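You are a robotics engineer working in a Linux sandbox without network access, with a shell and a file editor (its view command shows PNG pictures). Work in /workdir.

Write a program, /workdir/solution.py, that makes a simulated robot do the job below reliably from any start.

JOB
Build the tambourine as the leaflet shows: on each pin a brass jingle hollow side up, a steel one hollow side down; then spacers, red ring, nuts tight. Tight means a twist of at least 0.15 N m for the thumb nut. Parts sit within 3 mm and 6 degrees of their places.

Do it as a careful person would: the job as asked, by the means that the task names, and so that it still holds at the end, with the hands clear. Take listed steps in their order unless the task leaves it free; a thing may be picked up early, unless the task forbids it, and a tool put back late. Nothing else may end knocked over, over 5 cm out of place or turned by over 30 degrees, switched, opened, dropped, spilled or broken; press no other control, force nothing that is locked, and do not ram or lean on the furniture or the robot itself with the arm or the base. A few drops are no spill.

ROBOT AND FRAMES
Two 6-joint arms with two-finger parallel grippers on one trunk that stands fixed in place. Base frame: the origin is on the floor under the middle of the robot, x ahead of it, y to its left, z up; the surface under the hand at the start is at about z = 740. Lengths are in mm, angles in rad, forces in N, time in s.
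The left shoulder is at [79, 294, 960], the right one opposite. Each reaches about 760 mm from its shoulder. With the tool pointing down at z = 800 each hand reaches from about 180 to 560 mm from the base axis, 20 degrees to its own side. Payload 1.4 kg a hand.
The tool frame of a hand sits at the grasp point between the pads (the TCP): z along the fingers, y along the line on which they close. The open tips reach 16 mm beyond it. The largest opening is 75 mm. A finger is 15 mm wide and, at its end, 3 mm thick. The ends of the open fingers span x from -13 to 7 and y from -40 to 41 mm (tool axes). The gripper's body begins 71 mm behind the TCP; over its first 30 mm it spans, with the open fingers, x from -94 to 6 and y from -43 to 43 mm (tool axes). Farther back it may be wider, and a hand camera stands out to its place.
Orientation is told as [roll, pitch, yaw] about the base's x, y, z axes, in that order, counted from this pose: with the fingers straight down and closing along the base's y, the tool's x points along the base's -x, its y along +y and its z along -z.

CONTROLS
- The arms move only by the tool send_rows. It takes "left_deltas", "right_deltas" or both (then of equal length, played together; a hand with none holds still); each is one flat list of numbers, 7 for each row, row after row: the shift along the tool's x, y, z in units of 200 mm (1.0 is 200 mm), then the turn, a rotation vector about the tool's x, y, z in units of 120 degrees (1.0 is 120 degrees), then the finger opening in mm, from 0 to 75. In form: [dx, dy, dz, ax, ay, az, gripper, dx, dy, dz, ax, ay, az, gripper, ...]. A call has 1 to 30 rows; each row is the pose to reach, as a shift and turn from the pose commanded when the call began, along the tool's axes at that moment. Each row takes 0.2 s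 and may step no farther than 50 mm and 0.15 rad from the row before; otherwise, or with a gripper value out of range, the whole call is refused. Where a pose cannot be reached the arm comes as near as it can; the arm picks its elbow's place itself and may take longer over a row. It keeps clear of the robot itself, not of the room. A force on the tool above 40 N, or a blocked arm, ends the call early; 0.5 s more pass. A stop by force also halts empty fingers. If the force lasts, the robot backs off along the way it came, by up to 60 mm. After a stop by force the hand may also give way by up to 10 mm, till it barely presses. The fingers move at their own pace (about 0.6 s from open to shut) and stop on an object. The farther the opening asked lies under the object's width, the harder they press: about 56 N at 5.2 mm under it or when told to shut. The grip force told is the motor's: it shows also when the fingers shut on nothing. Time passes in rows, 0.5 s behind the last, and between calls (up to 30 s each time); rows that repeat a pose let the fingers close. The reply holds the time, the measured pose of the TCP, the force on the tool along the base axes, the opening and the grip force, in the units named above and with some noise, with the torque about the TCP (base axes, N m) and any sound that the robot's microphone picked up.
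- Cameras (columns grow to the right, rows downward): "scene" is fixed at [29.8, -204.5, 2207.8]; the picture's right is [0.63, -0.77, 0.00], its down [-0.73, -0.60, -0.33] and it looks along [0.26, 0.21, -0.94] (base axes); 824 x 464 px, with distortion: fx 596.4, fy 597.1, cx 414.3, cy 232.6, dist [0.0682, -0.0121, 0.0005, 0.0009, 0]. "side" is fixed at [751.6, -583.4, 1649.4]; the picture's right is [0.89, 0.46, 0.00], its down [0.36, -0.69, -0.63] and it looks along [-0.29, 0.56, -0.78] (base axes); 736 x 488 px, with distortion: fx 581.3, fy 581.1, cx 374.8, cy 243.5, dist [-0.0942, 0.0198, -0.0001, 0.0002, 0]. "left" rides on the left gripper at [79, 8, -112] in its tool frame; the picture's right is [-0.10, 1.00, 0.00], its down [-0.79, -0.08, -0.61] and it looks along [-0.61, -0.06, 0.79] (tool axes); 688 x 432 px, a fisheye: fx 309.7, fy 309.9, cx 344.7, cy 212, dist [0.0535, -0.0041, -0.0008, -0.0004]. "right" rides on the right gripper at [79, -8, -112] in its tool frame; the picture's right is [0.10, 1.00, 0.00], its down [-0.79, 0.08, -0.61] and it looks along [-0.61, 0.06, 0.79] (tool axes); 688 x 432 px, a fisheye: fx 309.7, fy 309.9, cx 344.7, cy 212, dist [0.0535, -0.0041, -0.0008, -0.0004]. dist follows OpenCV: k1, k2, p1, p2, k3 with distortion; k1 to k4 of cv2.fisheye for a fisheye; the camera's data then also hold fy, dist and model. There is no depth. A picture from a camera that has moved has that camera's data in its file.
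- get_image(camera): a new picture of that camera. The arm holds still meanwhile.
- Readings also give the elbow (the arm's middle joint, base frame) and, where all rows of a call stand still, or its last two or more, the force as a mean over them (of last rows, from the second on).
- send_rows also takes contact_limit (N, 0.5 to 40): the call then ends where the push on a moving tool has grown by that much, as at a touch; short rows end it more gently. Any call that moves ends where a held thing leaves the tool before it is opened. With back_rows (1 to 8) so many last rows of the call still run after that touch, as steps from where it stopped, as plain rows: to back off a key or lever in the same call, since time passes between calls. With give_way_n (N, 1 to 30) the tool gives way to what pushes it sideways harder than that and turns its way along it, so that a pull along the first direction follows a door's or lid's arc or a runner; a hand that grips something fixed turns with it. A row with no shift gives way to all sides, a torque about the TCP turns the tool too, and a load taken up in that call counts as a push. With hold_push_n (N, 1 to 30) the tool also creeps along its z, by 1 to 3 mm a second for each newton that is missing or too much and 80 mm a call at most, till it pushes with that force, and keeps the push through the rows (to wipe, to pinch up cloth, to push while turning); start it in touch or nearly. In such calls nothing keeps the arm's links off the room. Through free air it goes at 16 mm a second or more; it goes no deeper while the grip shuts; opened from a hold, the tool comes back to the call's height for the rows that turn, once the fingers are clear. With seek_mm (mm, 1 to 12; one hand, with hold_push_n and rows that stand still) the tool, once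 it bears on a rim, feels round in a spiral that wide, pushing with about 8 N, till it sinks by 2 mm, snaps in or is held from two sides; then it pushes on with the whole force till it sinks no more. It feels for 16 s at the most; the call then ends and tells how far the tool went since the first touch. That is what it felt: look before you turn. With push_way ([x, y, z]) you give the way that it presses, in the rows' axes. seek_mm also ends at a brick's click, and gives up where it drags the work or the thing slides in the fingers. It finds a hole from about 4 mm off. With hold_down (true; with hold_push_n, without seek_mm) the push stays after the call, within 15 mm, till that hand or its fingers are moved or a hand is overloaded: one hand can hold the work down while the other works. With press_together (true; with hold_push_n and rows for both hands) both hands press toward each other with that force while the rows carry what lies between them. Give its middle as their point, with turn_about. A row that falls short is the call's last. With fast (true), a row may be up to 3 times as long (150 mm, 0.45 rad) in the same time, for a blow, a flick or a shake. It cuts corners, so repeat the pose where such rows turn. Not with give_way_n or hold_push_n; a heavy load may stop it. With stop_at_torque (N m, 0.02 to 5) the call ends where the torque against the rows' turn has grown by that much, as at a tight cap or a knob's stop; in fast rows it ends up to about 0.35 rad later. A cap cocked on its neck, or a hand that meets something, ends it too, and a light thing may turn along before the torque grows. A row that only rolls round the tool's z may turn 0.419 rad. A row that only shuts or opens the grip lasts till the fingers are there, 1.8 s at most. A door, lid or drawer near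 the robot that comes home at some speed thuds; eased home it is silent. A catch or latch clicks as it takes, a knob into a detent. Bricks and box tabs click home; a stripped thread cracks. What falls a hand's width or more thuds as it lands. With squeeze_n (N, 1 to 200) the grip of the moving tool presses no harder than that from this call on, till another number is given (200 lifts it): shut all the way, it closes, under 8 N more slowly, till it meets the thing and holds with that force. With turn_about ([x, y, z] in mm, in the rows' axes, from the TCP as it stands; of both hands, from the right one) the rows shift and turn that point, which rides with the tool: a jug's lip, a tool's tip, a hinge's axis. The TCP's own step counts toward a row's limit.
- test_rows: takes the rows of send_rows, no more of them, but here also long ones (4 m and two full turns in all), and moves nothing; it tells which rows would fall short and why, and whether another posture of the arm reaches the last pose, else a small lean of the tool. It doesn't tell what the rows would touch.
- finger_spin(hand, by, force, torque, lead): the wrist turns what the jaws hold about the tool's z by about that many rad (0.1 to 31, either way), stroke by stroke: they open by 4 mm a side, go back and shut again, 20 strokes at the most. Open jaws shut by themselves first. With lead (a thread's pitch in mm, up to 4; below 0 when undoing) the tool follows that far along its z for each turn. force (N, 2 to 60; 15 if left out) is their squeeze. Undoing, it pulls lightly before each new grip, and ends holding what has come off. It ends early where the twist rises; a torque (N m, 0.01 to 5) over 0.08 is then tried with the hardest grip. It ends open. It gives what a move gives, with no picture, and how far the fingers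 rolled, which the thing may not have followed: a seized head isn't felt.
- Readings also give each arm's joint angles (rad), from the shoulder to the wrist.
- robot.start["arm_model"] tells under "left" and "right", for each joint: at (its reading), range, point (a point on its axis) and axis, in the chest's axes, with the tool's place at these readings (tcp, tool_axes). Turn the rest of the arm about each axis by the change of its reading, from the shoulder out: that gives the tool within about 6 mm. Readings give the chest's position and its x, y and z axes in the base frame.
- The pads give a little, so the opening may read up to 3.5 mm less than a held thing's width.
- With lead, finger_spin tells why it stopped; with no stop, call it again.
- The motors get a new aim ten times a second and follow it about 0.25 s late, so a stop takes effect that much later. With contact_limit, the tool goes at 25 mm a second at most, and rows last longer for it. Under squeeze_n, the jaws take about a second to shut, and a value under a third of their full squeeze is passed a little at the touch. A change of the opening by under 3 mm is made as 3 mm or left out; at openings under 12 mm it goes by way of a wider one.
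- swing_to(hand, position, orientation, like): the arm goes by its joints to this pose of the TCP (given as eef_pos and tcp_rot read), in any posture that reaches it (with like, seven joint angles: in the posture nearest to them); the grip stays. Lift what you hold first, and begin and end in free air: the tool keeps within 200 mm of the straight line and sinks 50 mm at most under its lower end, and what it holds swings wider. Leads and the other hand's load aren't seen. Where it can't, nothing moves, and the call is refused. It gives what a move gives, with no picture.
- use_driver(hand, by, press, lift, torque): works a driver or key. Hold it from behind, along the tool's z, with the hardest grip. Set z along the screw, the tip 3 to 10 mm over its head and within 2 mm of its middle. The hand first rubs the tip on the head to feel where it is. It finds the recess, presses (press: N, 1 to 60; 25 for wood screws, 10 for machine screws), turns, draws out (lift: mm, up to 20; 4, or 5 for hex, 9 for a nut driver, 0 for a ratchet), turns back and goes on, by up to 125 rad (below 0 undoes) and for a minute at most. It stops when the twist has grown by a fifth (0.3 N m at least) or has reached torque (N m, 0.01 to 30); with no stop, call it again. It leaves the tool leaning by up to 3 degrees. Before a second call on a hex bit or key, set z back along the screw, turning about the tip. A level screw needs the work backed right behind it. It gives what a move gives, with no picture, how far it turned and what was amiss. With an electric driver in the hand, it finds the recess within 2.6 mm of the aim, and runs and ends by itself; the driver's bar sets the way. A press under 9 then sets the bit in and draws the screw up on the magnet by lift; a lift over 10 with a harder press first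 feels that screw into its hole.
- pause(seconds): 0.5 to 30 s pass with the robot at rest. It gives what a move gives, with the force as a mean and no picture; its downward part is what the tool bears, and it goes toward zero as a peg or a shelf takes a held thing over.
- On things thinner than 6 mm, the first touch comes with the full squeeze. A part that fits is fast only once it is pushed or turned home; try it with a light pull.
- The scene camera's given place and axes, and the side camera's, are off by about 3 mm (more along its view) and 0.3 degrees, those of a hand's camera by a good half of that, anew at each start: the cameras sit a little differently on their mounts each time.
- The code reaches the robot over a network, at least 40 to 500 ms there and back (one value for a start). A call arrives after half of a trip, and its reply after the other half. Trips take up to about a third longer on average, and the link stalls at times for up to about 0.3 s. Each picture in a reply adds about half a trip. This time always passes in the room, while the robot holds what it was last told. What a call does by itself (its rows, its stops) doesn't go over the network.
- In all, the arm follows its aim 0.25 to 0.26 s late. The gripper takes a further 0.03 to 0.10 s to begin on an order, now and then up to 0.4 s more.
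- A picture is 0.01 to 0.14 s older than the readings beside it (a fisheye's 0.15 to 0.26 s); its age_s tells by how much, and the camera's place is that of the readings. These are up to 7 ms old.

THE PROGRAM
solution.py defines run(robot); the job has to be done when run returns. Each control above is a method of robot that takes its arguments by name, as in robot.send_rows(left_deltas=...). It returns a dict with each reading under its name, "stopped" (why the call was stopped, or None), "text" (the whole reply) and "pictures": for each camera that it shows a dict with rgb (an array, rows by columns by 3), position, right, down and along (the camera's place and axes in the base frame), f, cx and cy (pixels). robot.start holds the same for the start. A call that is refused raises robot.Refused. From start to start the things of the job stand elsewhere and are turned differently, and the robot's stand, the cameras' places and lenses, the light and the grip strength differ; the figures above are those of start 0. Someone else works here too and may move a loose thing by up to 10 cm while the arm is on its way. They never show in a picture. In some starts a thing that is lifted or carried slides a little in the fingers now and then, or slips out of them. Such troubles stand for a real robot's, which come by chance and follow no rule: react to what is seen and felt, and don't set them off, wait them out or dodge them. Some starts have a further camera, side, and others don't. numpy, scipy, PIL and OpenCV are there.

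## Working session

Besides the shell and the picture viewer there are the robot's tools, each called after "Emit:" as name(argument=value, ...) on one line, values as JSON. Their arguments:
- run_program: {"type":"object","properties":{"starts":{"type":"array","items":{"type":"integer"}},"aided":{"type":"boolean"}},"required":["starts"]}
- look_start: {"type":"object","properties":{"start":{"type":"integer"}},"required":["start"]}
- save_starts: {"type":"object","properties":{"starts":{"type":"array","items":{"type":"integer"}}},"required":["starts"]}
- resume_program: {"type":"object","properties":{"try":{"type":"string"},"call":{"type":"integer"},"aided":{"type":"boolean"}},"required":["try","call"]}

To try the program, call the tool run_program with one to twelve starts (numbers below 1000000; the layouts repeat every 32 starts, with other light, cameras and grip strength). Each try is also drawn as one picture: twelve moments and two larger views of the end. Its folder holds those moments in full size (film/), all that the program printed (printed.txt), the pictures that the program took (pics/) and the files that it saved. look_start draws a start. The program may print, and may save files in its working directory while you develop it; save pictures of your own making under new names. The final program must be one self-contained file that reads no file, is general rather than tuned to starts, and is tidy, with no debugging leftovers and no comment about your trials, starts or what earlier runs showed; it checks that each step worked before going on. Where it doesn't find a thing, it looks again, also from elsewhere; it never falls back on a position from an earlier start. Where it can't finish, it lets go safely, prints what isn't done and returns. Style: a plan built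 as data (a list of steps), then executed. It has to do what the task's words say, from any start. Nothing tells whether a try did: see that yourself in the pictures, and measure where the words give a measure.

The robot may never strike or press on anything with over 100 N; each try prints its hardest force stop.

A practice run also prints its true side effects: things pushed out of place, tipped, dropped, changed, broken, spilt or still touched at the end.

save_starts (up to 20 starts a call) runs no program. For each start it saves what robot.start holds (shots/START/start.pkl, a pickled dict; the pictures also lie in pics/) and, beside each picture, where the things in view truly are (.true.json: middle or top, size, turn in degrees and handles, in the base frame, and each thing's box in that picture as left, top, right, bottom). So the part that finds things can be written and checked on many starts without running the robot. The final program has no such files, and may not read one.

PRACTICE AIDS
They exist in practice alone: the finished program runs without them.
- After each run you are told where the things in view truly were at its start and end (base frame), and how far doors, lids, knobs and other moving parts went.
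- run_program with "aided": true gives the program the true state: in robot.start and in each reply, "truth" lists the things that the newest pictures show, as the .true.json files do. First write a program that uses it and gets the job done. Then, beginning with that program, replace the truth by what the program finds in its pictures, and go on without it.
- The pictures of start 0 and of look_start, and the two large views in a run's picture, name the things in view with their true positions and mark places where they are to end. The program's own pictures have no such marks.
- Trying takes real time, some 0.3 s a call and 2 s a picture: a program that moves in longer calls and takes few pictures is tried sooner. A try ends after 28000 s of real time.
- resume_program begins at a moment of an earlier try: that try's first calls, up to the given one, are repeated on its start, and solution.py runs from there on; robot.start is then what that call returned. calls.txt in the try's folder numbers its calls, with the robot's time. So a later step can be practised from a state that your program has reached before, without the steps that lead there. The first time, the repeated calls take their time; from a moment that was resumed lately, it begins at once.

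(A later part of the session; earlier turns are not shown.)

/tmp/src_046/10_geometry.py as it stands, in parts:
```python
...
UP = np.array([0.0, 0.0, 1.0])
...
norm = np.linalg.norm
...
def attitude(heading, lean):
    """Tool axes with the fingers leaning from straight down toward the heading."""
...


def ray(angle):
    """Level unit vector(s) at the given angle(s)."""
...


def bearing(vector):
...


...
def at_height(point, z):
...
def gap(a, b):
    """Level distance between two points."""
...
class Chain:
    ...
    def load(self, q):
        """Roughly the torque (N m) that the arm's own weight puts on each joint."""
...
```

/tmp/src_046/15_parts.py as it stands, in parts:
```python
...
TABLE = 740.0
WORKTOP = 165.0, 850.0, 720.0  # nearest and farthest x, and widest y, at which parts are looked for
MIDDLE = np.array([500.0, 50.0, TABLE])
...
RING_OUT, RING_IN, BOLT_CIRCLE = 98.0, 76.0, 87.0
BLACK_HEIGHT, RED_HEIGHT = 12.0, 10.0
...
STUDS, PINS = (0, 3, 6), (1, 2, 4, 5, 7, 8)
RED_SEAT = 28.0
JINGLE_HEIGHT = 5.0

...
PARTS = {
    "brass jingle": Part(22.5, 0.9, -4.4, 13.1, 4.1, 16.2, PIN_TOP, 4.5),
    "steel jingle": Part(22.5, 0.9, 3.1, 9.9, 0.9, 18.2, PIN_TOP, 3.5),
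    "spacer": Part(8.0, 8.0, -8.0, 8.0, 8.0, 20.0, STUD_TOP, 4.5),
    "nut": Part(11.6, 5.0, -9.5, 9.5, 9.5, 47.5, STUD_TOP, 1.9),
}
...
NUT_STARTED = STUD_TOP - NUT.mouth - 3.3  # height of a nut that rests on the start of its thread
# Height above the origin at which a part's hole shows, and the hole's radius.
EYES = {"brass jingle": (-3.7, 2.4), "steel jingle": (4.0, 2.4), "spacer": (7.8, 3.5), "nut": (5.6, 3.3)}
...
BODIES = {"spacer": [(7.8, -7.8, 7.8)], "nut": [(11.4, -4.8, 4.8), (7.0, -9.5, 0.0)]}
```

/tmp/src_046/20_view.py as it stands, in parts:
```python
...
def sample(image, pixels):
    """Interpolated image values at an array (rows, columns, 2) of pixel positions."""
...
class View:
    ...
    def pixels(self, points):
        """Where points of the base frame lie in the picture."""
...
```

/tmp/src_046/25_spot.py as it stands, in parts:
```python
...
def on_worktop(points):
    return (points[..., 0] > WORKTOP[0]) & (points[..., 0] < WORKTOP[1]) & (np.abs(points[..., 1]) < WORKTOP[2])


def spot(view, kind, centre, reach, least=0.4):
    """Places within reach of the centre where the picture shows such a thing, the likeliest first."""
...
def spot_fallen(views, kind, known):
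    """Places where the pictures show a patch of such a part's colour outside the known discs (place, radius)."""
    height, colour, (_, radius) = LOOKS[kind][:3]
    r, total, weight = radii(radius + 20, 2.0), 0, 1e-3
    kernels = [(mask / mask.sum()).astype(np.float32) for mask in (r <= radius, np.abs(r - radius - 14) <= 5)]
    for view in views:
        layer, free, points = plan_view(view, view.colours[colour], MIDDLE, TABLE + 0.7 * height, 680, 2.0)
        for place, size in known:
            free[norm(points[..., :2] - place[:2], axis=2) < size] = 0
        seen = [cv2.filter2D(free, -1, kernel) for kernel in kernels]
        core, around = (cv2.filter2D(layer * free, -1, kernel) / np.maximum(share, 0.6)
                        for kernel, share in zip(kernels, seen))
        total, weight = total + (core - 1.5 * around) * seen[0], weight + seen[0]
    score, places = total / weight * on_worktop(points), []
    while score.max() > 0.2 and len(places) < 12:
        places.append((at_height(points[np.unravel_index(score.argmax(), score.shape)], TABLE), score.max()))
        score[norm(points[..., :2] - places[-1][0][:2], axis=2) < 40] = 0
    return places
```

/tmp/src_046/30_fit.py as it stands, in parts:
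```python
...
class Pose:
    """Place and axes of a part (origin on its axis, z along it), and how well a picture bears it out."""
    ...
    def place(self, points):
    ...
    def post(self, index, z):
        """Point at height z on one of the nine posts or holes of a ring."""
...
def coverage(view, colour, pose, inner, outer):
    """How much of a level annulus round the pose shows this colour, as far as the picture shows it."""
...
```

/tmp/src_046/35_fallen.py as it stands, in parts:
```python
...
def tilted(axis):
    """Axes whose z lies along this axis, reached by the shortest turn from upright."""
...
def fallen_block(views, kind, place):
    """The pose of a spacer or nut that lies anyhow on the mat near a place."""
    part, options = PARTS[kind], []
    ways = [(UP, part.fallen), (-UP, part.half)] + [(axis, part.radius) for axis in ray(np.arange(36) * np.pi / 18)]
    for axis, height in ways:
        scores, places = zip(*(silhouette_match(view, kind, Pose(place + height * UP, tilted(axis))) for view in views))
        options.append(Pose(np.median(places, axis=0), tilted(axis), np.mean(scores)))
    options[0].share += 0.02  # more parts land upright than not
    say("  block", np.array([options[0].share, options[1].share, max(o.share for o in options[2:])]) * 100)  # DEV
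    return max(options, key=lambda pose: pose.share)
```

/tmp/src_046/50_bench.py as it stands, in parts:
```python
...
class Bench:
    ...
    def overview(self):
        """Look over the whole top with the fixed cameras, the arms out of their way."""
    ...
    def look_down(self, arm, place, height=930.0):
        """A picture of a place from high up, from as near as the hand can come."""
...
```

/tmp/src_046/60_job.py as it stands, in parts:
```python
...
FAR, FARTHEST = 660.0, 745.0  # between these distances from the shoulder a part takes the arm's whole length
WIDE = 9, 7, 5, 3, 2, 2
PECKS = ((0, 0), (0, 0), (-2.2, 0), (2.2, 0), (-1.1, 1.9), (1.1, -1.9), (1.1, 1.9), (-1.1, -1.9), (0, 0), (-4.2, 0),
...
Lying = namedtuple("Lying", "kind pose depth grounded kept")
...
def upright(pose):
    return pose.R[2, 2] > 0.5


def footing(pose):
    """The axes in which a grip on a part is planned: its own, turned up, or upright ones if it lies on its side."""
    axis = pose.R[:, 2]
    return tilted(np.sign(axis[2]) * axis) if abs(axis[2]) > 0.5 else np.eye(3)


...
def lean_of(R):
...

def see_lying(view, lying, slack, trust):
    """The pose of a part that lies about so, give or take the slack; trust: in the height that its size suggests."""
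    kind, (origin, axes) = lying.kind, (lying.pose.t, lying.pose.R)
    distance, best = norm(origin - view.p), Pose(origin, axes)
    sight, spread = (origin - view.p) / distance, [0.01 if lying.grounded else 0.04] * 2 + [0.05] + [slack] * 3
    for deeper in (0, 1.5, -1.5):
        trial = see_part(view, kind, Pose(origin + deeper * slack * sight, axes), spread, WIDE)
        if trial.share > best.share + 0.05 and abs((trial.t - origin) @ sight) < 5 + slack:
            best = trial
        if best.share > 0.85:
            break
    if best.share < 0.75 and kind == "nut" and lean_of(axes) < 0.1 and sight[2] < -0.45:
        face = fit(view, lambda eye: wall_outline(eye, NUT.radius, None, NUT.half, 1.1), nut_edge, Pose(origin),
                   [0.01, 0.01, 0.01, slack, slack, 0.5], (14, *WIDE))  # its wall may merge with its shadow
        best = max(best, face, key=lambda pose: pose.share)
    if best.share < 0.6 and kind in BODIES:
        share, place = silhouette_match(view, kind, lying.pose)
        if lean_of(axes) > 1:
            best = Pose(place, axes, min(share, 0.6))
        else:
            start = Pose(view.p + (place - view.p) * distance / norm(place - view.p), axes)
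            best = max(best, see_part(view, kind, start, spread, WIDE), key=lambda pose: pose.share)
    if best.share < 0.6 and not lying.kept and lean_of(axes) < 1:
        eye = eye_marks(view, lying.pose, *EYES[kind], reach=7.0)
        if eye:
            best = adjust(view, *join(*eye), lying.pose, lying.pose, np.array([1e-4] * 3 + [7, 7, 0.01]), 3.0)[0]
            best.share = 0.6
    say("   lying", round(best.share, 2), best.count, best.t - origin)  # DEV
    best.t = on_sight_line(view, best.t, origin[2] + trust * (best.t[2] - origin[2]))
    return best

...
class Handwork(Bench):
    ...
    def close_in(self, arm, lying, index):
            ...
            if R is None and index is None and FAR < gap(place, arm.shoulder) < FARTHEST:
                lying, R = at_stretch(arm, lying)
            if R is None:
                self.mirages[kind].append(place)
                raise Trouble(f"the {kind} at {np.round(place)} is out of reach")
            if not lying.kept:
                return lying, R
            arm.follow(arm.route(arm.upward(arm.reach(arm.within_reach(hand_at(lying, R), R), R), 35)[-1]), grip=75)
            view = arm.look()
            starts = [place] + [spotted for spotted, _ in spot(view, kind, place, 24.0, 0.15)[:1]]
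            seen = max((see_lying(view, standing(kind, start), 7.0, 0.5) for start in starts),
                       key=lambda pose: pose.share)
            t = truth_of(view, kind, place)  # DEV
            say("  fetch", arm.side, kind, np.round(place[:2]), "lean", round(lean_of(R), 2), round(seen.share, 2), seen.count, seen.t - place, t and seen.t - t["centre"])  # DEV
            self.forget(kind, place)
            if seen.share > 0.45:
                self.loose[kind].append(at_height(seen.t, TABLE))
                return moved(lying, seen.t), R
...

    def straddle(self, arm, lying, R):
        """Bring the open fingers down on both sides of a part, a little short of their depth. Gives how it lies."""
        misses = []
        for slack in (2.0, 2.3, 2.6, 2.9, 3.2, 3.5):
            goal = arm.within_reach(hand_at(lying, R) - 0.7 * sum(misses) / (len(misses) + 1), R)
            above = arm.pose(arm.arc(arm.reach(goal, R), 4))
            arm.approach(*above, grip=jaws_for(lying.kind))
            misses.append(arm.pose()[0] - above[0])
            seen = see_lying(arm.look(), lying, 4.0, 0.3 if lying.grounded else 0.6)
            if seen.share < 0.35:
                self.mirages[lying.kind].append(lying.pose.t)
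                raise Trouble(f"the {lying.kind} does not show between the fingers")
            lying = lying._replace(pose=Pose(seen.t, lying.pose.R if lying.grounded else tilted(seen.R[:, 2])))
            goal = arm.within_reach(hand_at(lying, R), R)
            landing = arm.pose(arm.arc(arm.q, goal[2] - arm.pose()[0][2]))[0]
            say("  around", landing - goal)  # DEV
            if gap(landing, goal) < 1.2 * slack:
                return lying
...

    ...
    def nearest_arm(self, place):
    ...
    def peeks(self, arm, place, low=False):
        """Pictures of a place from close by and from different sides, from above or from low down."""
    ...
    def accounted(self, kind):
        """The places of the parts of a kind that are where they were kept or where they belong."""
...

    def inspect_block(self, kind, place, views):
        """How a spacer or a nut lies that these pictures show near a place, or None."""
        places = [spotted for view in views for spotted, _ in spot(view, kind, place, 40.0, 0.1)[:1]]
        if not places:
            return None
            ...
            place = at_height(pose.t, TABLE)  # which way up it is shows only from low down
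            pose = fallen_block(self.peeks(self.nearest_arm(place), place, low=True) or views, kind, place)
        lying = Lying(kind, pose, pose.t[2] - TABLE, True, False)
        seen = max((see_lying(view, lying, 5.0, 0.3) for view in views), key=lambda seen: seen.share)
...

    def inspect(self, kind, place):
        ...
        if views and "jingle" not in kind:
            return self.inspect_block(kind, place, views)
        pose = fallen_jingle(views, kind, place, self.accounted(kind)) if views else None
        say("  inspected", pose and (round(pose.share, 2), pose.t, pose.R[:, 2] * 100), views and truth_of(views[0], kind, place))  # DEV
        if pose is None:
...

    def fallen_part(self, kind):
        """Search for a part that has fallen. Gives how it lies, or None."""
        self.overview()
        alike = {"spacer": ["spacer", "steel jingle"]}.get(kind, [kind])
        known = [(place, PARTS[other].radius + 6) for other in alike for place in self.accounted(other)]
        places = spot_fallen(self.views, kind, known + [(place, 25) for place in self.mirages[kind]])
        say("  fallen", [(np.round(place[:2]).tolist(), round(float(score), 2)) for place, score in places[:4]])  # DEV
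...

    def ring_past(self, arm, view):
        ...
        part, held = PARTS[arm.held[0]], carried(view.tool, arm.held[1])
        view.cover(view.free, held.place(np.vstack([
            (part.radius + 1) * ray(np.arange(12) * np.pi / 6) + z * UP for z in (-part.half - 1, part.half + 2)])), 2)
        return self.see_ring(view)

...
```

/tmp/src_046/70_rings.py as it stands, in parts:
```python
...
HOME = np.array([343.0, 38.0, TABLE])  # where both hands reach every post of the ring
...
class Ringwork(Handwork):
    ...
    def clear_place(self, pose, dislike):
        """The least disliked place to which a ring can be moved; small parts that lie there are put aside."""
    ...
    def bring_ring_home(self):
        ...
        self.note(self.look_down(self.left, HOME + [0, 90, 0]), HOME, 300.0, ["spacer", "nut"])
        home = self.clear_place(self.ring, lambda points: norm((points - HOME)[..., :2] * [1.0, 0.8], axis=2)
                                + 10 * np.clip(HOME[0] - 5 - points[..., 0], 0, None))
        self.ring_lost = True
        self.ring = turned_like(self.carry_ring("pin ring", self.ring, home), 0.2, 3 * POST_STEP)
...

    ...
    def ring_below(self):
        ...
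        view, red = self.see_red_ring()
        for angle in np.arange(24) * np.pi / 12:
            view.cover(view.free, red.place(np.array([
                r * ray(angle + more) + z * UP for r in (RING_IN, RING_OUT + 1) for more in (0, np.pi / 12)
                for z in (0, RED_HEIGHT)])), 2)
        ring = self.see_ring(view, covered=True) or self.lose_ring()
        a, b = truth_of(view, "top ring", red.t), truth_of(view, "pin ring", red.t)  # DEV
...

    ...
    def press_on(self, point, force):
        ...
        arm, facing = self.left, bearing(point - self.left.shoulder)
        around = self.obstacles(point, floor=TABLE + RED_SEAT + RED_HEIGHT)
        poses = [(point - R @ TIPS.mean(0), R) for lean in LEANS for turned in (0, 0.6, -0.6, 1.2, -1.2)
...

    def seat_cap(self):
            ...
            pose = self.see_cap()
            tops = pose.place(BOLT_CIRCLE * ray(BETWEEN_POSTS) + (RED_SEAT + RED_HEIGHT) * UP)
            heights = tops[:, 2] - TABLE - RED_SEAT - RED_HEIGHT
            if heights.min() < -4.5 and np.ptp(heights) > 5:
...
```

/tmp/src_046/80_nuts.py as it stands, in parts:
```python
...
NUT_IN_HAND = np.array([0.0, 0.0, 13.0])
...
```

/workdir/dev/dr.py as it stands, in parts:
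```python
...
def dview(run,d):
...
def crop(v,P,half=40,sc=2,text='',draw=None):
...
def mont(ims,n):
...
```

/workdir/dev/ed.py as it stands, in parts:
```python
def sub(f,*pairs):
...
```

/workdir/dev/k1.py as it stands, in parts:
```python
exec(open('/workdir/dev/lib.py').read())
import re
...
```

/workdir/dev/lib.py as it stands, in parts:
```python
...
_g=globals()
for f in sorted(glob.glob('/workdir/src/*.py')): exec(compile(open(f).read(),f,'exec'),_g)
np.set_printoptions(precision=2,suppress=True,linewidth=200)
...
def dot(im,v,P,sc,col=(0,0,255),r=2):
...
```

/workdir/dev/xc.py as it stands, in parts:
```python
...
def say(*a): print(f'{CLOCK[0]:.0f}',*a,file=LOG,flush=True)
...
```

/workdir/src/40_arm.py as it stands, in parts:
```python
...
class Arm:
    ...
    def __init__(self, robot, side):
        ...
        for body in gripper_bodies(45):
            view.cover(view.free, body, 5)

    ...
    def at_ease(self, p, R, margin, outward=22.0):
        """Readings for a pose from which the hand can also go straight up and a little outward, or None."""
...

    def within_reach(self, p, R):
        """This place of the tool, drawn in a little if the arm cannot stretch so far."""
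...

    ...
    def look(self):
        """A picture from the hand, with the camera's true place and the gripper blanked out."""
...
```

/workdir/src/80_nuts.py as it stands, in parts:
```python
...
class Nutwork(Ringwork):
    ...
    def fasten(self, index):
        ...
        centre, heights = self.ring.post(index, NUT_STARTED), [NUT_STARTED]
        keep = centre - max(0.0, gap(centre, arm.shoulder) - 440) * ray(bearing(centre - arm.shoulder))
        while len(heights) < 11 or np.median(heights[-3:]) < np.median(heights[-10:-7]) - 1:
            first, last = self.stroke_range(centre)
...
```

```bash
cd /workdir; cat dev/dr.py; cat > /tmp/e1.py <<'E'
exec(open('/workdir/dev/ed.py').read())
sub('src/15_parts.py',
 ("WORKTOP = 165.0, 850.0, 720.0  # nearest and farthest x, and widest y, at which parts are looked for",
  "WORKTOP = np.array([[165.0, -720.0], [850.0, 800.0]])  # the corners between which parts are looked for"),
 ("# Height above the origin at which a part's hole shows",
  "NUT_PROPPED = 0.82, 11.6  # tilt and height of a nut that rests on the rims of both its head and its hub\n# Height above the origin at which a part's hole shows"))
sub('src/25_spot.py',
 ("    return (points[..., 0] > WORKTOP[0]) & (points[..., 0] < WORKTOP[1]) & (np.abs(points[..., 1]) < WORKTOP[2])",
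  "    return ((points[..., :2] > WORKTOP[0]) & (points[..., :2] < WORKTOP[1])).all(-1)"),
 ("TABLE + 0.7 * height, 680, 2.0)","TABLE + 0.7 * height, 750, 2.0)"))
sub('src/35_fallen.py',
 ("""    ways = [(UP, part.fallen), (-UP, part.half)] + [(axis, part.radius) for axis in ray(np.arange(36) * np.pi / 18)]
    for axis, height in ways:
""","""    level_axes, (tilt, propped) = ray(np.arange(36) * np.pi / 18), NUT_PROPPED
    ways = [(UP, part.fallen), (-UP, part.half)] + [(axis, part.radius) for axis in level_axes]
    ways += [(np.sin(tilt) * axis + np.cos(tilt) * UP, propped) for axis in level_axes if kind == "nut"]
    for axis, height in ways:
"""),
 ("max(o.share for o in options[2:])]) * 100)","max(o.share for o in options[2:38]), max([o.share for o in options[38:]] or [0])]) * 100)"))
E
python /tmp/e1.py; cat > /tmp/t1.py <<'E'
exec(open('/workdir/dev/dr.py').read())
import time
runs=sorted(glob.glob('runs/04*_start*'))
for run in runs:
    run=run.split('/')[1]
    try: R=pickle.load(open(f'runs/{run}/records.pkl','rb'))
    except Exception: continue
    if not any(d.get('peek') for d in R): continue
    G={}
    for d in R:
        if 'peek' in d: G.setdefault((d['peek'],tuple(d['place'])),[]).append(d)
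    keys=list(G)
    for i,(low,P) in enumerate(keys):
        if not (low or (i+1<len(keys) and keys[i+1][0])): continue
        if run=='046_start154' and P[0]<400: continue
        vs=[dview(run,d) for d in G[low,P]]
        P=at_height(P,740)
        if not low:
            ps=[s for v in vs for s,_ in spot(v,'nut',P,40.,.1)[:1]]
            P=np.median(ps,axis=0)
        print(run,G[keys[i]][0]['call'],low,len(vs),end=' '); t=time.time(); p=fallen_block(vs,'nut',P); print('      ',p.t,p.R[:,2]*100,round(time.time()-t,1), G[keys[i]][0]['truth'] and [(t['centre'],t.get('tilt')) for t in G[keys[i]][0]['truth'] if 'nut' in t['name'] and gap(t['centre'],P)<40])
E
python /tmp/t1.py
```

```text
exec(open('/workdir/dev/st.py').read())
def dview(run,d):
    v=View(loadpic(picpath(run,d['call']))); v.p,v.R,v.tool=d['p'],d['R'],d['tool']; p,R=v.tool
    for b in gripper_bodies(d['opening']): v.cover(v.free,b@R.T+p,5)
    return v
def drops(kinds,pat='032'):
    for f in sorted(glob.glob(f'runs/{pat}_start*/drops.pkl')):
        for n,d in enumerate(pickle.load(open(f,'rb'))):
            if d['kind'] in kinds and d['views']: yield f.split('/')[1],n,d
def crop(v,P,half=40,sc=2,text='',draw=None):
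    im=np.ascontiguousarray(cv2.resize(gam(v.image[...,::-1]),None,fx=sc,fy=sc,interpolation=cv2.INTER_CUBIC))
    if draw: draw(im,sc)
    c=np.clip(v.pixels(P),half,(688-half,432-half)).astype(int); im=im[(c[1]-half)*sc:(c[1]+half)*sc,(c[0]-half)*sc:(c[0]+half)*sc].copy()
    cv2.putText(im,text,(2,11),0,.4,(0,255,255)); return im
def mont(ims,n):
    while len(ims)%n: ims.append(0*ims[0])
    cv2.imwrite('/tmp/a.png',np.vstack([np.hstack(ims[k:k+n]) for k in range(0,len(ims),n)]))
040_start1 120 False 3   block [90.5 97.  87.  88.8]
       [336.4 276.3 745. ] [   0.   -0. -100.] 0.3 []
040_start1 127 True 3   block [88.9 84.5 75.4 78.2]
       [333.9 277.8 749.5] [  0.  -0. 100.] 0.4 []
040_start1 171 False 3   block [76.2 81.9 78.6 79.9]
       [342.8 283.1 745. ] [   0.   -0. -100.] 0.3 []
040_start1 178 True 3   block [81.4 86.  74.  76.2]
       [341.5 282.4 745. ] [   0.   -0. -100.] 0.4 []
040_start2 92 False 3   block [ 95.5 101.4  88.7  91.7]
       [307.5 359.1 745. ] [   0.   -0. -100.] 0.3 []
040_start2 99 True 2   block [96.3 91.7 83.3 86.3]
       [305.6 359.8 749.5] [  0.  -0. 100.] 0.2 []
040_start2 141 False 3   block [80.7 86.7 80.4 82.1]
       [293.6 362.1 745. ] [   0.   -0. -100.] 0.3 []
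040_start2 148 True 2   block [87.3 94.6 82.4 81.6]
       [292.8 362.2 745. ] [   0.   -0. -100.] 0.2 []
040_start2 201 False 3   block [ 95.4 100.9  88.8  91.4]
       [295.1 359.7 745. ] [   0.   -0. -100.] 0.3 []
040_start2 208 True 2   block [95.9 91.8 83.9 86.1]
       [292.8 360.9 749.5] [  0.  -0. 100.] 0.2 []
046_start154 792 False 3   block [90.5 95.8 84.4 93.3]
       [470.1 463.9 745. ] [   0.   -0. -100.] 0.3 None
046_start154 799 True 3   block [78.7 76.7 73.8 83.4]
       [466.5 462.5 751.6] [-12.7  72.   68.2] 0.4 None
```

```bash
cd /workdir; cat > /tmp/t2.py <<'E'
exec(open('/workdir/dev/dr.py').read())
run='046_start154'
R=[d for d in pickle.load(open(f'runs/{run}/records.pkl','rb')) if 'peek' in d and 830<d['call']<880]
J=load(None,f'runs/{run}/state_23.pkl'); print(J.ring.t,[J.ring.post(i,0) for i in STUDS])
ims=[]
for d in R:
    v=dview(run,d); ims.append(crop(v,J.ring.post(6,40),70,2,str(d['call'])))
mont(ims,5)
E
python /tmp/t2.py; sed -n 730,775p runs/046_start154/log.txt | cut -c1-170; sed -n '/^def see_part/,/^def /p;/^def coverage/,/^def /p;/^def nut_edge/,/^def /p' src/30_fit.py
```

```text
[335.5 123.4 740. ] [array([420.9, 139.7, 740. ]), array([278.7, 189.3, 740. ]), array([306.8,  41.3, 740. ])]
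1735   approach left [-0.4 -0.9  1.  -2.6  0.7 -1.5] [0.5 0.  0.1]
1735     held 0.77 27 [-0.8  0.1  6.2] [-2.5 -3.2]
1735     ring 0.93 242 3 [ 0.3 -2.2 -0.2] [-0.2  0.1  0.1]
1735    hover [66.6 -5.4 28.3] [ 8.  -4.9 22.3]
1737       nudge [-5.4 28.3] [ 1.  -0.1  0.1  0.1 -3.5 32. ]
1739    dip 9 [-0.3 -0.6 -2.1] [-1.5  0.2  6.2]
1740    dip 13 [-0.8 -0.9 -2.5] [-0.9  1.4  7.1]
1740    contact [-0.8 -0.9 -2.5] 0.71 25 [ 0.2 -0.3  0.1] depth -0.2
1747    stroke 25 6 0.0 [ 0.4 -0.5  5.3] [-4.  0.  4.] False
1757   approach left [ 0.5  3.5 -7.   4.9 -1.   2.3] [ 0.6 -0.9  0.3]
1757     ring 0.99 128 2 [-0.2  0.5 -0.4] [-0.1 -0.  -0.1]
1757    nut 0.14 13 [-0.1  0.2 55.2] [-0.9  1.7 11.6] [335.6 121.7 739.6] yaw 10.8
1757    nut 0.88 81 [-0.1  1.9 57. ] [-2.3  2.6  9.7] [335.6 121.7 739.6] yaw 10.8
1766    stroke 28 6 0.0 [-0.5 -1.3  2. ] [-8. -4.  2.] False
1776   approach left [-0.6 -4.7  7.7 -4.1 -0.6 -0.8] [-0.9  0.9 -0. ]
1776     ring 0.92 136 2 [ 0.   0.4 -1. ] [-0.1  0.   0. ]
1776    nut 0.02 2 [ 0.   0.1 57.8] [ 1.3 -2.1 12.9] [335.6 122.2 739. ] yaw 10.8
1776    nut 0.08 7 [ 0.8 -0.9 56.3] [ 1.7 -3.3 14.4] [335.6 122.2 739. ] yaw 10.8
1776    nut 0.14 13 [-0.1  0.1 46.3] [ 1.3 -2.  24.4] [335.6 122.2 739. ] yaw 10.8
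1776    nut 0.2 18 [-0.7 -0.1 47.2] [ 1.8 -1.6 23.5] [335.6 122.2 739. ] yaw 10.8
1776    nut 0.11 10 [-0.1  0.  47.2] [ 1.4 -2.  23.5] [335.6 122.2 739. ] yaw 10.8
1776    nut 0.17 16 [-1.1 -0.7 48.7] [ 2.5 -1.6 22. ] [335.6 122.2 739. ] yaw 10.8
1776    nut 0.02 2 [ 0.1  0.  56.8] [ 1.3 -2.2 13.8] [335.6 122.2 739. ] yaw 10.8
1776    nut 0.07 6 [ 0.7 -0.6 55.8] [ 1.5 -3.1 14.9] [335.6 122.2 739. ] yaw 10.8
1776 TROUBLE no nut shows on stud 6 
1776 STEP screw a nut tight on stud 6 1 call 832
1780 overview {'red ring': [[336.0, 126.0]]}
1787   approach left [-1.  -2.   3.4 -5.1 -0.2 -4.6] [ 0.5  0.2 -0.1]
1792   approach left [ 0.6 -2.9 -1.8  1.9 -1.7  3.8] [-0.1 -0.9  1.4]
1797   approach left [ 0.7  4.7 -4.9  4.7 -2.   0. ] [-0.4 -0.4 -0.6]
1797     ring 0.91 299 4 [ 0.5  0.1 -0.2] [-0.1  0.1  0.1]
1797   seated nut 6 0.13 12 [2.  0.5 0.5] brass 0.00 None
1797     ring 0.91 212 3 [ 0.7  0.3 -0.4] [-0.1 -0.   0. ]
1797   seated nut 6 0.12 11 [-3.7  0.6 -0.5] brass 0.00 None
1797     ring 0.86 191 4 [ 0.5 -1.2  0. ] [-0.2 -0.  -0.3]
1797   seated nut 6 0.17 16 [-4.4  5.   0. ] brass 0.00 None
1804 overview {'red ring': [[336.0, 126.0]]}
1804   fallen [([222.0, -518.0], 0.53), ([296.0, 42.0], 0.52), ([282.0, 236.0], 0.48), ([434.0, 180.0], 0.46)]
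1812   approach left [-0.3 -1.6  1.9 -0.5 -3.7 -0.8] [-0.6 -0.1  0.3]
1817   approach left [-2.9 -2.7  3.5 -1.5 -3.5  1.6] [-0.1  0.6  0.2]
1822   approach left [-0.7  0.7 -2.1  0.2 -0.3  0.2] [ 0.5 -0.3  0.2]
1822   block [118.1 116.7 100.8]
1828   approach left [ 3.1  6.1 -5.1 11.4  2.1 -1.5] [-1.3  0.5 -2.1]
1828   block [100.8 103.5 115.2]
1828    lying 0.6 0 [-13.8  11.5   0. ]
1828    lying 0.6 0 [-13.1   9.    0. ]
def coverage(view, colour, pose, inner, outer):
    """How much of a level annulus round the pose shows this colour, as far as the picture shows it."""
    pixels = view.pixels(pose.place(np.linspace(inner, outer, 8)[:, None, None] * ray(np.arange(48) * np.pi / 24)))
    free = sample(view.free, pixels)
    return (sample(view.colours[colour], pixels) * free).sum() / free.sum() if free.mean() > 0.4 else np.nan


def turn_to_nuts(view, pose, studs, yaw):
def nut_edge(inside, outside, inside_matness, outside_matness):
    return inside.max(-1) < 0.65 * outside.max(-1)


EDGES = {"brass jingle": brass_edge, "steel jingle": steel_edge, "spacer": spacer_edge, "nut": nut_edge}


def see_part(view, kind, prior, spread, reaches):
def see_part(view, kind, prior, spread, reaches):
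    return fit(view, part_outline(kind), EDGES[kind], prior, spread, reaches)
```

View /tmp/a.png

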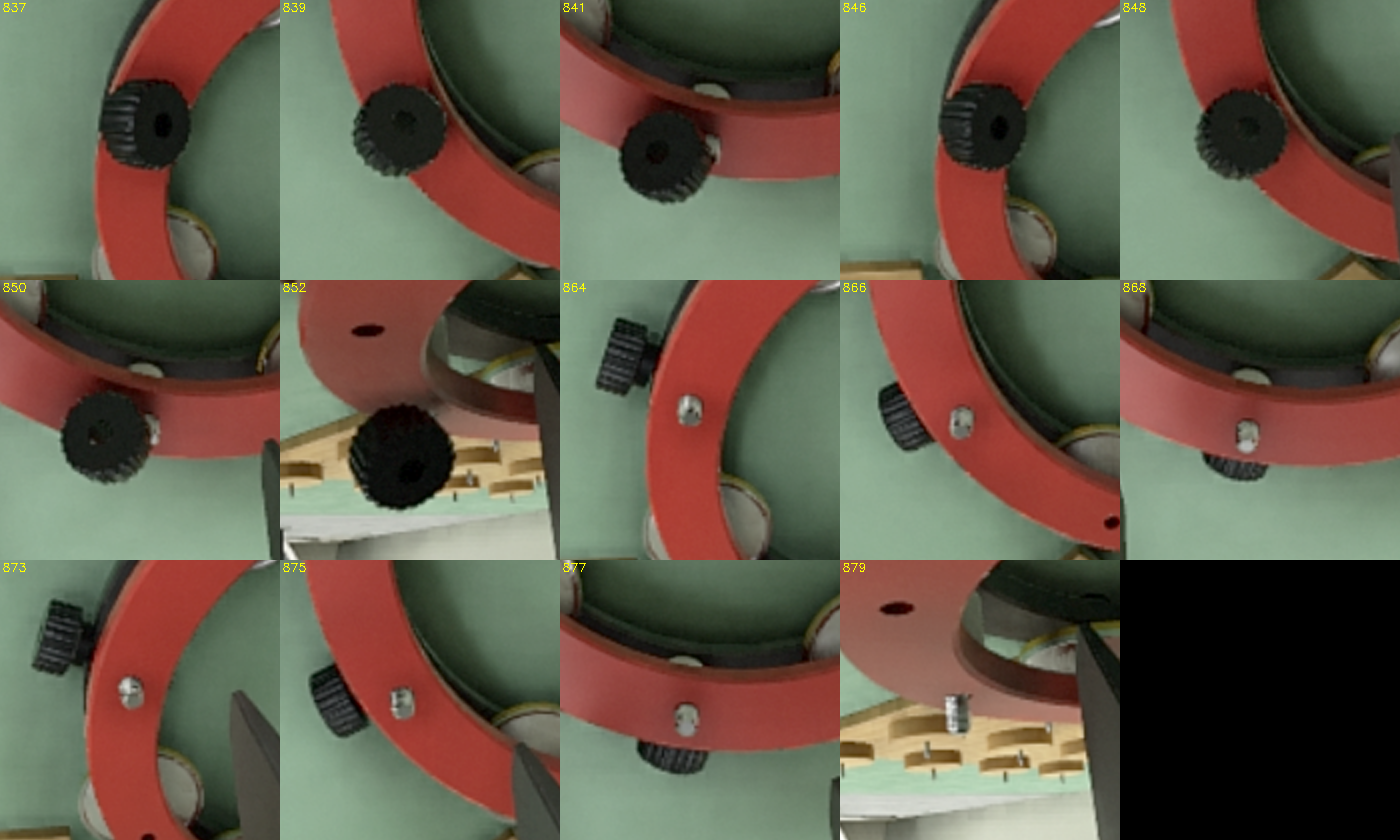

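```bash
cd /workdir; cat src/20_view.py | sed -n 1,90p; sed -n 1,60p src/10_geometry.py
```

```text
# ---------------------------------------------------------------------------------------- pictures

def sample(image, pixels):
    """Interpolated image values at an array (rows, columns, 2) of pixel positions."""
    pixels = pixels.astype(np.float32)
    return cv2.remap(image, pixels[..., 0], pixels[..., 1], cv2.INTER_LINEAR)


class View:
    """A picture with its camera's lens and place."""

    def __init__(self, picture):
        self.image = picture["rgb"].astype(np.float32)
        self.focal = np.array([picture["f"], picture["fy"]])
        self.middle = np.array([picture["cx"], picture["cy"]])
        self.dist = np.array(picture["dist"])
        self.fisheye = picture["model"] == "fisheye"
        self.p = np.array(picture["position"], float)
        self.R = Rotation.from_matrix(np.array([picture[k] for k in ("right", "down", "along")]).T).as_matrix()
        self.free = np.zeros(self.image.shape[:2], np.float32)
        self.free[3:-3, 3:-3] = 1
        if self.fisheye:
            rows, columns = np.indices(self.free.shape)
            self.free[np.hypot(columns - self.middle[0], rows - self.middle[1]) > 335] = 0
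        smooth = np.log(cv2.GaussianBlur(self.image, (0, 0), 0.8) + 6)
        green = smooth[..., 1] - smooth[..., 0]
        greens = green[(green > 0.17) & (self.free > 0)]
        self.matness = green / (np.median(greens) if greens.size > 500 else 0.35)

    def colours(self):
        return colours(self)

    def slopes(self):
        colour = np.log(cv2.GaussianBlur(self.image, (0, 0), 0.8) + 30)
        return [cv2.Sobel(colour, -1, *order) / 8 for order in ((1, 0), (0, 1))]

    def pixels(self, points):
        """Where points of the base frame lie in the picture."""
        X, k = (points - self.p) @ self.R, self.dist
        if self.fisheye:
            r = np.hypot(X[..., 0], X[..., 1]) + 1e-9
            t = np.minimum(np.arctan2(r, X[..., 2]), 1.8)
            scale = t * np.polyval([*k[3::-1], 1], t * t) / r
            return X[..., :2] * scale[..., None] * self.focal + self.middle
        x, y = X[..., 0] / X[..., 2], X[..., 1] / X[..., 2]
        r2 = np.minimum(x * x + y * y, 1.5)
        scale = np.polyval([k[4], k[1], k[0], 1], r2)
        return np.stack([x * scale + 2 * k[2] * x * y + k[3] * (r2 + 2 * x * x),
                         y * scale + 2 * k[3] * x * y + k[2] * (r2 + 2 * y * y)], -1) * self.focal + self.middle

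    def told_in(self, frame):
        """The same picture with its camera's place told in another frame (position, axes)."""
        view = copy.copy(self)
        view.p, view.R = frame[1].T @ (self.p - frame[0]), frame[1].T @ self.R
        return view

    def cover(self, mask, corners, margin):
        """Blank out in the mask what a convex body with these corners hides."""
        pairs = (corners[:, None] + corners[None]) / 2
        hull = cv2.convexHull(np.round(self.pixels(pairs.reshape(-1, 3))).astype(np.int32))
        cv2.fillConvexPoly(mask, hull, 0)
        cv2.polylines(mask, [hull], True, 0, 2 * margin + 1)


def gripper_bodies(opening):
    """Corners (tool frame) of the convex parts of the gripper: two fingers and the rail."""
    half = opening / 2
    finger = np.array([[x, half + y, z] for x, y, z in (
        (7, 0, 17), (7, 3, 17), (-5, 0, 17), (-5, 3, 17), (8, 0, -62), (8, 25, -62), (8, 22, -48),
        (-72, 0, -62), (-72, 25, -62))], float)
    wide = max(half + 25, 45)
    rail = np.array([[x, y, z] for x in (-94, 8) for y in (-wide, wide) for z in (-65, -100)], float)
    return [finger, finger * [1, -1, 1], rail]


def plan_view(view, layer, centre, z, half, step):
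    """A layer of the picture drawn onto the level plane z: values, their visibility, and the points."""
    grid = np.arange(-half, half + 1e-6, step)
    points = np.stack(np.broadcast_arrays(centre[0] + grid[:, None], centre[1] + grid[None], z), -1)
    pixels = view.pixels(points)
    return sample(layer, pixels), sample(view.free, pixels), points


def radii(half, step):
    grid = np.arange(-half, half + 1e-6, step)
    return np.hypot(grid[:, None], grid[None])
import contextlib
import copy
import functools
import itertools
from collections import Counter, namedtuple

import cv2
import numpy as np
from scipy.optimize import least_squares
from scipy.spatial.transform import Rotation

# ---------------------------------------------------------------------------------------- geometry

UP = np.array([0.0, 0.0, 1.0])
FINGERS_DOWN = np.diag([-1.0, 1.0, -1.0])
norm = np.linalg.norm


class Trouble(Exception):
    """A step did not come out as it should."""


def turn(vector):
    """Rotation matrix of a rotation vector."""
    return cv2.Rodrigues(np.asarray(vector, float))[0]


def turn_of(matrix):
    """Rotation vector of a rotation matrix."""
    return Rotation.from_matrix(matrix).as_rotvec()


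def attitude(heading, lean):
    """Tool axes with the fingers leaning from straight down toward the heading."""
    return turn(heading * UP) @ turn([0, -lean, 0]) @ FINGERS_DOWN


def ray(angle):
    """Level unit vector(s) at the given angle(s)."""
    angle = np.asarray(angle, float)
    return np.stack([np.cos(angle), np.sin(angle), 0 * angle], -1)


def bearing(vector):
    return np.arctan2(vector[1], vector[0])


def wrap(angle, period=2 * np.pi):
    return (angle + period / 2) % period - period / 2


def at_height(point, z):
    return np.array([point[0], point[1], z], float)


def gap(a, b):
    """Level distance between two points."""
    return float(np.hypot(a[0] - b[0], a[1] - b[1]))
```

```bash
cd /workdir; cat > /tmp/e2.py <<'E'
exec(open('/workdir/dev/ed.py').read())
sub('src/15_parts.py',("RED_SEAT = 28.0\n","RED_SEAT, RED_TOP = 28.0, 38.0  # heights of the red ring's two faces in the tambourine\n"))
import glob
for f in glob.glob('src/*.py'):
    s=open(f).read()
    s=s.replace("(RED_SEAT + RED_HEIGHT) * UP","RED_TOP * UP").replace("TABLE - RED_SEAT - RED_HEIGHT","TABLE - RED_TOP").replace("RED_SEAT + RED_HEIGHT","RED_TOP")
    open(f,'w').write(s)
sub('src/20_view.py',
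("""        cv2.polylines(mask, [hull], True, 0, 2 * margin + 1)
""","""        cv2.polylines(mask, [hull], True, 0, 2 * margin + 1)

    def cover_disc(self, pose, radius, low, high):
        rim = radius * ray(np.arange(12) * np.pi / 6)
        self.cover(pose.place(np.vstack([rim + low * UP, rim + high * UP])), 2)

    def cover_ring(self, pose, height):
        for angle in np.arange(24) * np.pi / 12:
            self.cover(pose.place(np.array([r * ray(angle + more) + z * UP for r in (RING_IN, RING_OUT + 1)
                                            for more in (0, np.pi / 12) for z in (0, height)])), 2)
"""),
("def cover(self, mask, corners, margin):","def cover(self, corners, margin):"),
("Blank out in the mask what","Blank out what"),
("cv2.fillConvexPoly(mask, hull, 0)","cv2.fillConvexPoly(self.free, hull, 0)"),
("cv2.polylines(mask,","cv2.polylines(self.free,"))
sub('src/70_rings.py',
("""        for angle in np.arange(24) * np.pi / 12:
            view.cover(view.free, red.place(np.array([
                r * ray(angle + more) + z * UP for r in (RING_IN, RING_OUT + 1) for more in (0, np.pi / 12)
                for z in (0, RED_HEIGHT)])), 2)
""","""        view.cover_ring(red, RED_HEIGHT)
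"""),
("""        home = self.clear_place(self.ring, lambda points: norm((points - HOME)[..., :2] * [1.0, 0.8], axis=2)
                                + 10 * np.clip(HOME[0] - 5 - points[..., 0], 0, None))
""","""        reach, centre = self.left.upright_reach(TABLE + 66) - 10, self.left.shoulder - BOLT_CIRCLE * ray(0.2)
        home = self.clear_place(self.ring, lambda points: (
            norm((points - HOME)[..., :2] * [1.0, 0.8], axis=2) + 10 * np.clip(HOME[0] - 5 - points[..., 0], 0, None)
            + 5 * np.clip(norm((points - centre)[..., :2], axis=2) - reach, 0, None)))
"""))
sub('src/40_arm.py',
("""    def within_reach(self, p, R):""",'''    def upright_reach(self, z):
        """How far from the shoulder the hand is at ease standing upright at this height."""
        return next((far for far in range(460, 400, -5) if self.at_ease(
            at_height(self.shoulder + far * ray(0), z), attitude(0, 0), 0.07, 6) is not None), 400)

    def within_reach(self, p, R):'''))
sub('src/80_nuts.py',
("""        keep = centre - max(0.0, gap(centre, arm.shoulder) - 440) * ray(bearing(centre - arm.shoulder))
""","""        beyond = gap(centre, arm.shoulder) - arm.upright_reach(centre[2] + NUT_IN_HAND[2]) + 20
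        keep = centre - max(0.0, beyond) * ray(bearing(centre - arm.shoulder))
"""))
sub('src/60_job.py',
("""        view.cover(view.free, held.place(np.vstack([
            (part.radius + 1) * ray(np.arange(12) * np.pi / 6) + z * UP for z in (-part.half - 1, part.half + 2)])), 2)
""","""        view.cover_disc(held, part.radius + 1, -part.half - 1, part.half + 2)
"""),
("    return pose.R[2, 2] > 0.5\n","    return pose.R[2, 2] > FLAT\n"),
("if abs(axis[2]) > 0.5 else np.eye(3)","if abs(axis[2]) > FLAT else np.eye(3)"),
("WIDE = 9,","FLAT = 0.69  # a part counts as lying flat while its axis rises so steeply\nWIDE = 9,"),
("        if lean_of(axes) > 1:\n","        if abs(axes[2, 2]) < FLAT:\n"),
("not lying.kept and lean_of(axes) < 1:","not lying.kept and abs(axes[2, 2]) > FLAT:"),
("""    distance, best = norm(origin - view.p), Pose(origin, axes)
""","""    if origin[2] > TABLE + RED_TOP:  # against the red ring its outline tells nothing more
        return Pose(origin, axes, 0.6)
    distance, best = norm(origin - view.p), Pose(origin, axes)
"""),
("seen = see_lying(arm.look(), lying, 4.0,","seen = see_lying(self.look_for(arm, lying), lying, 4.0,"),
("""        view = arm.look()
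        if not lying.grounded:""","""        view = self.look_for(arm, lying)
        if not lying.grounded:"""),
('''    def straddle(self, arm, lying, R):''','''    def blanked(self, view):
        """The picture without the tambourine, which would be taken for a part of the spacer or nut beside it."""
        view.cover_ring(self.ring, RED_TOP if self.capped else BLACK_HEIGHT)
        for index, kinds in enumerate(self.fitted):
            for part in (PARTS[kind] for kind in kinds):
                view.cover_disc(Pose(self.ring.post(index, part.seat)), part.radius, -part.half, part.half + 2)
        return view

    def look_for(self, arm, lying):
        view = arm.look()
        return self.blanked(view) if lying.kind in BODIES and not lying.kept else view

    def straddle(self, arm, lying, R):'''),
('''    def inspect_block(self, kind, place, views):
        """How a spacer or a nut lies that these pictures show near a place, or None."""
        places = [spotted for view in views for spotted, _ in spot(view, kind, place, 40.0, 0.1)[:1]]
''','''    def nut_on_cap(self, place, views):
        """How a stray nut lies that these pictures show on the red ring near a place, or None."""
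        circle = self.ring.place(BOLT_CIRCLE * ray(np.arange(180) * np.pi / 90) + (RED_TOP + 11) * UP)
        options = [(np.median(np.nan_to_num([coverage(view, "dark", Pose(point), 0, 11) for view in views])), *point)
                   for point in circle
                   if gap(point, place) < 60 and all(gap(point, nut) > 22 for nut in self.accounted("nut"))]
        share, *origin = max(options, default=(0, *place))
        say("  on cap", round(share, 2), np.round(origin))  # DEV
        axes = tilted(ray(bearing(origin - self.ring.t) + np.pi / 2))
        return Lying("nut", Pose(np.array(origin), axes), 7.0, False, False) if share > 0.7 else None

    def inspect_block(self, kind, place, views):
        """How a spacer or a nut lies that these pictures show on the mat near a place, or None."""
        views = [self.blanked(view) for view in views]
        places = [spotted for view in views for spotted, _ in spot(view, kind, place, 50.0, 0.1)[:1]]
'''),
("""            pose = fallen_block(self.peeks(self.nearest_arm(place), place, low=True) or views, kind, place)
""","""            lower = [self.blanked(view) for view in self.peeks(self.nearest_arm(place), place, low=True)]
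            pose = fallen_block([view for view in lower if in_sight(view, pose.t)] or views, kind, place)
        if abs(gap(pose.t, self.ring.t) - BOLT_CIRCLE) < 14:
            return None
"""),
("""            return self.inspect_block(kind, place, views)
""","""            return (self.capped and self.nut_on_cap(place, views)) or self.inspect_block(kind, place, views)
"""),
("""        self.overview()
        alike =""","""        self.overview()
        if kind in BODIES:
            self.views = [self.blanked(view) for view in (*self.views, self.look_down(self.left, self.ring.t))]
        alike ="""),
("def see_lying(view,",'''def in_sight(view, point):
    """Whether the picture shows a point and what is close round it."""
    return sample(view.free, view.pixels(point + 8 * np.vstack([np.eye(3), -np.eye(3)]))[None]).mean() > 0.8


def see_lying(view,'''))
for f in glob.glob('src/*.py'):
    s=open(f).read().replace("view.cover(view.free, ","view.cover(");open(f,'w').write(s)
sub('dev/lib.py',("v.cover(v.free,","v.cover("));sub('dev/dr.py',("v.cover(v.free,","v.cover("))
E
python /tmp/e2.py; grep -n "\.cover(" src/*; grep -n "RED_TOP" src/*; cat > /tmp/t3.py <<'E'
exec(open('/workdir/dev/dr.py').read())
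run='046_start154'
R=[d for d in pickle.load(open(f'runs/{run}/records.pkl','rb')) if 'peek' in d and 830<d['call']<930]
J=load(None,f'runs/{run}/state_23.pkl'); J.ring.t=np.array([335.6,122.,740])
G={}
for d in R: G.setdefault((d['peek'],tuple(d['place'])),[]).append(d)
keys=list(G); ims=[]
for i,(low,P) in enumerate(keys):
    if low: continue
    vs=[dview(run,d) for d in G[low,P]]; P=at_height(P,740)
    print(G[keys[i]][0]['call'],P, J.nut_on_cap(P,vs) is not None)
    J.peeks=lambda *a,**k: [dview(run,d) for d in G[keys[i+1]]] if i+1<len(keys) and keys[i+1][0] else []
    l=J.inspect_block('nut',P,vs); print('   ->',l and (l.pose.t,l.pose.R[:,2]*100))
    for v in vs:
        v.image*=0.5+0.5*v.free[...,None]
        ims.append(crop(v,J.ring.post(6,20),70,2,'',lambda im,sc: l and dot(im,v,[l.pose.t,l.pose.place(-9*UP)],sc,(0,255,255))))
mont(ims[:12],6)
print([load(None,r+'/state_21.pkl').left.upright_reach(806) for r in ('runs/046_start68','runs/046_start92','runs/046_start87')])
E
python /tmp/t3.py
```

```text
src/20_view.py:70:        self.cover(pose.place(np.vstack([rim + low * UP, rim + high * UP])), 2)
src/20_view.py:74:            self.cover(pose.place(np.array([r * ray(angle + more) + z * UP for r in (RING_IN, RING_OUT + 1)
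src/40_arm.py:37:            view.cover(body, 5)
src/40_arm.py:315:            view.cover(body @ R.T + p, 5)
src/50_bench.py:92:                    view.cover(np.vstack([a + corners, b + corners]), 1)
src/15_parts.py:18:RED_SEAT, RED_TOP = 28.0, 38.0  # heights of the red ring's two faces in the tambourine
src/50_bench.py:150:            found += wall(self.ring.t, RED_TOP if self.capped else BLACK_HEIGHT)
src/50_bench.py:178:            top = RED_TOP
src/50_bench.py:196:        return turn_to_holes(view, pose, RED_TOP, PINS)
src/60_job.py:109:    if origin[2] > TABLE + RED_TOP:  # against the red ring its outline tells nothing more
src/60_job.py:265:        view.cover_ring(self.ring, RED_TOP if self.capped else BLACK_HEIGHT)
src/60_job.py:424:        circle = self.ring.place(BOLT_CIRCLE * ray(np.arange(180) * np.pi / 90) + (RED_TOP + 11) * UP)
src/70_rings.py:243:        around = self.obstacles(point, floor=TABLE + RED_TOP)
src/70_rings.py:261:            tops = pose.place(BOLT_CIRCLE * ray(BETWEEN_POSTS) + RED_TOP * UP)
src/70_rings.py:262:            heights = tops[:, 2] - TABLE - RED_TOP
  on cap 0.96 [299.  43. 789.]
837 [307.  40. 740.] True
  block [ 0.3 -0.3  8.3  0.2]
   lying 0.0 0 [16.2  7.2  0. ]
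   lying 0.88 21 [-1.6 -1.2  0.4]
   lying 0.35 0 [-13.5  -6.4   0. ]
  inspected 0.88 [303.3  24.6 751.6] [-50.  -86.6  -0. ]
   -> (array([301.8,  23.2, 751.7]), array([-50. , -86.6,  -0. ]))
  on cap 0.97 [299.  43. 789.]
846 [296.  42. 740.] True
  block [-0.1 -0.9  7.2 -0.1]
   lying 0.0 0 [-11.   13.3   0. ]
   lying 0.83 20 [-2.4 -0.7 -0.2]
   lying 0.32 0 [-15.3  -4.5   0. ]
  inspected 0.83 [307.4  22.5 751.6] [-50.  -86.6  -0. ]
   -> (array([304.9,  21.8, 751.5]), array([-50. , -86.6,  -0. ]))
  on cap 0.05 [307.  40. 789.]
864 [308.6  39.3 740. ] False
  block [47.7 47.6 50.  47.4]
   lying 0.77 71 [-1.4  0.2  3.1]
   lying 1.0 49 [-0.1 -1.1 -0.7]
   lying 1.0 37 [-0.3 -0.5  0.6]
  inspected 1.0 [295.5  18.1 751.6] [-50.  -86.6  -0. ]
   -> (array([295.3,  17.2, 751.4]), array([-50. , -86.6,  -0. ]))
  on cap 0.01 [299.  43. 789.]
873 [296.  24. 740.] False
  block [54.2 54.3 57.1 53.7]
   lying 0.78 69 [-0.6 -0.3  1.8]
   lying 0.96 55 [-0.5 -0.7  1. ]
   lying 1.0 44 [-0.3 -1.   1. ]
   lying 0.77 71 [-1.1 -0.7  2. ]
   lying 1.0 55 [-0.1 -0.8  0.6]
   lying 1.0 45 [-0.2 -1.1  0.9]
   lying 0.8 74 [-0.8 -0.8  1.1]
   lying 0.95 52 [-0.1 -0.8  0.5]
   lying 0.98 43 [ 0.2 -0.6  0.9]
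  inspected 1.0 [295.3  18.5 751.6] [-50.  -86.6  -0. ]
   -> (array([295. ,  17.1, 751.9]), array([-50. , -86.6,  -0. ]))
  on cap 0.04 [307.  40. 789.]
888 [302.3  38.3 740. ] False
  block [50.2 50.5 51.6 49.7]
   lying 0.73 67 [-0.9 -0.7  2.5]
   lying 1.0 49 [ 0.4 -0.7 -0.5]
   lying 0.97 38 [-0.5 -0.7  1.3]
  inspected 1.0 [295.5  18.4 751.6] [-50.  -86.6  -0. ]
   -> (array([295.9,  17.9, 751.4]), array([-50. , -86.6,  -0. ]))
  on cap 0.05 [304.  41. 789.]
911 [302.   38.1 740. ] False
  block [50.6 50.  51.8 49.5]
   lying 0.77 71 [-0.7 -0.2  2.5]
   lying 0.98 51 [-0.2 -1.4 -0.3]
   lying 1.0 37 [ 0.2 -0.5  1.1]
  inspected 1.0 [295.1  18.4 751.6] [-50.  -86.6  -0. ]
   -> (array([295.2,  17.5, 751.9]), array([-50. , -86.6,  -0. ]))
[430, 460, 460]
```

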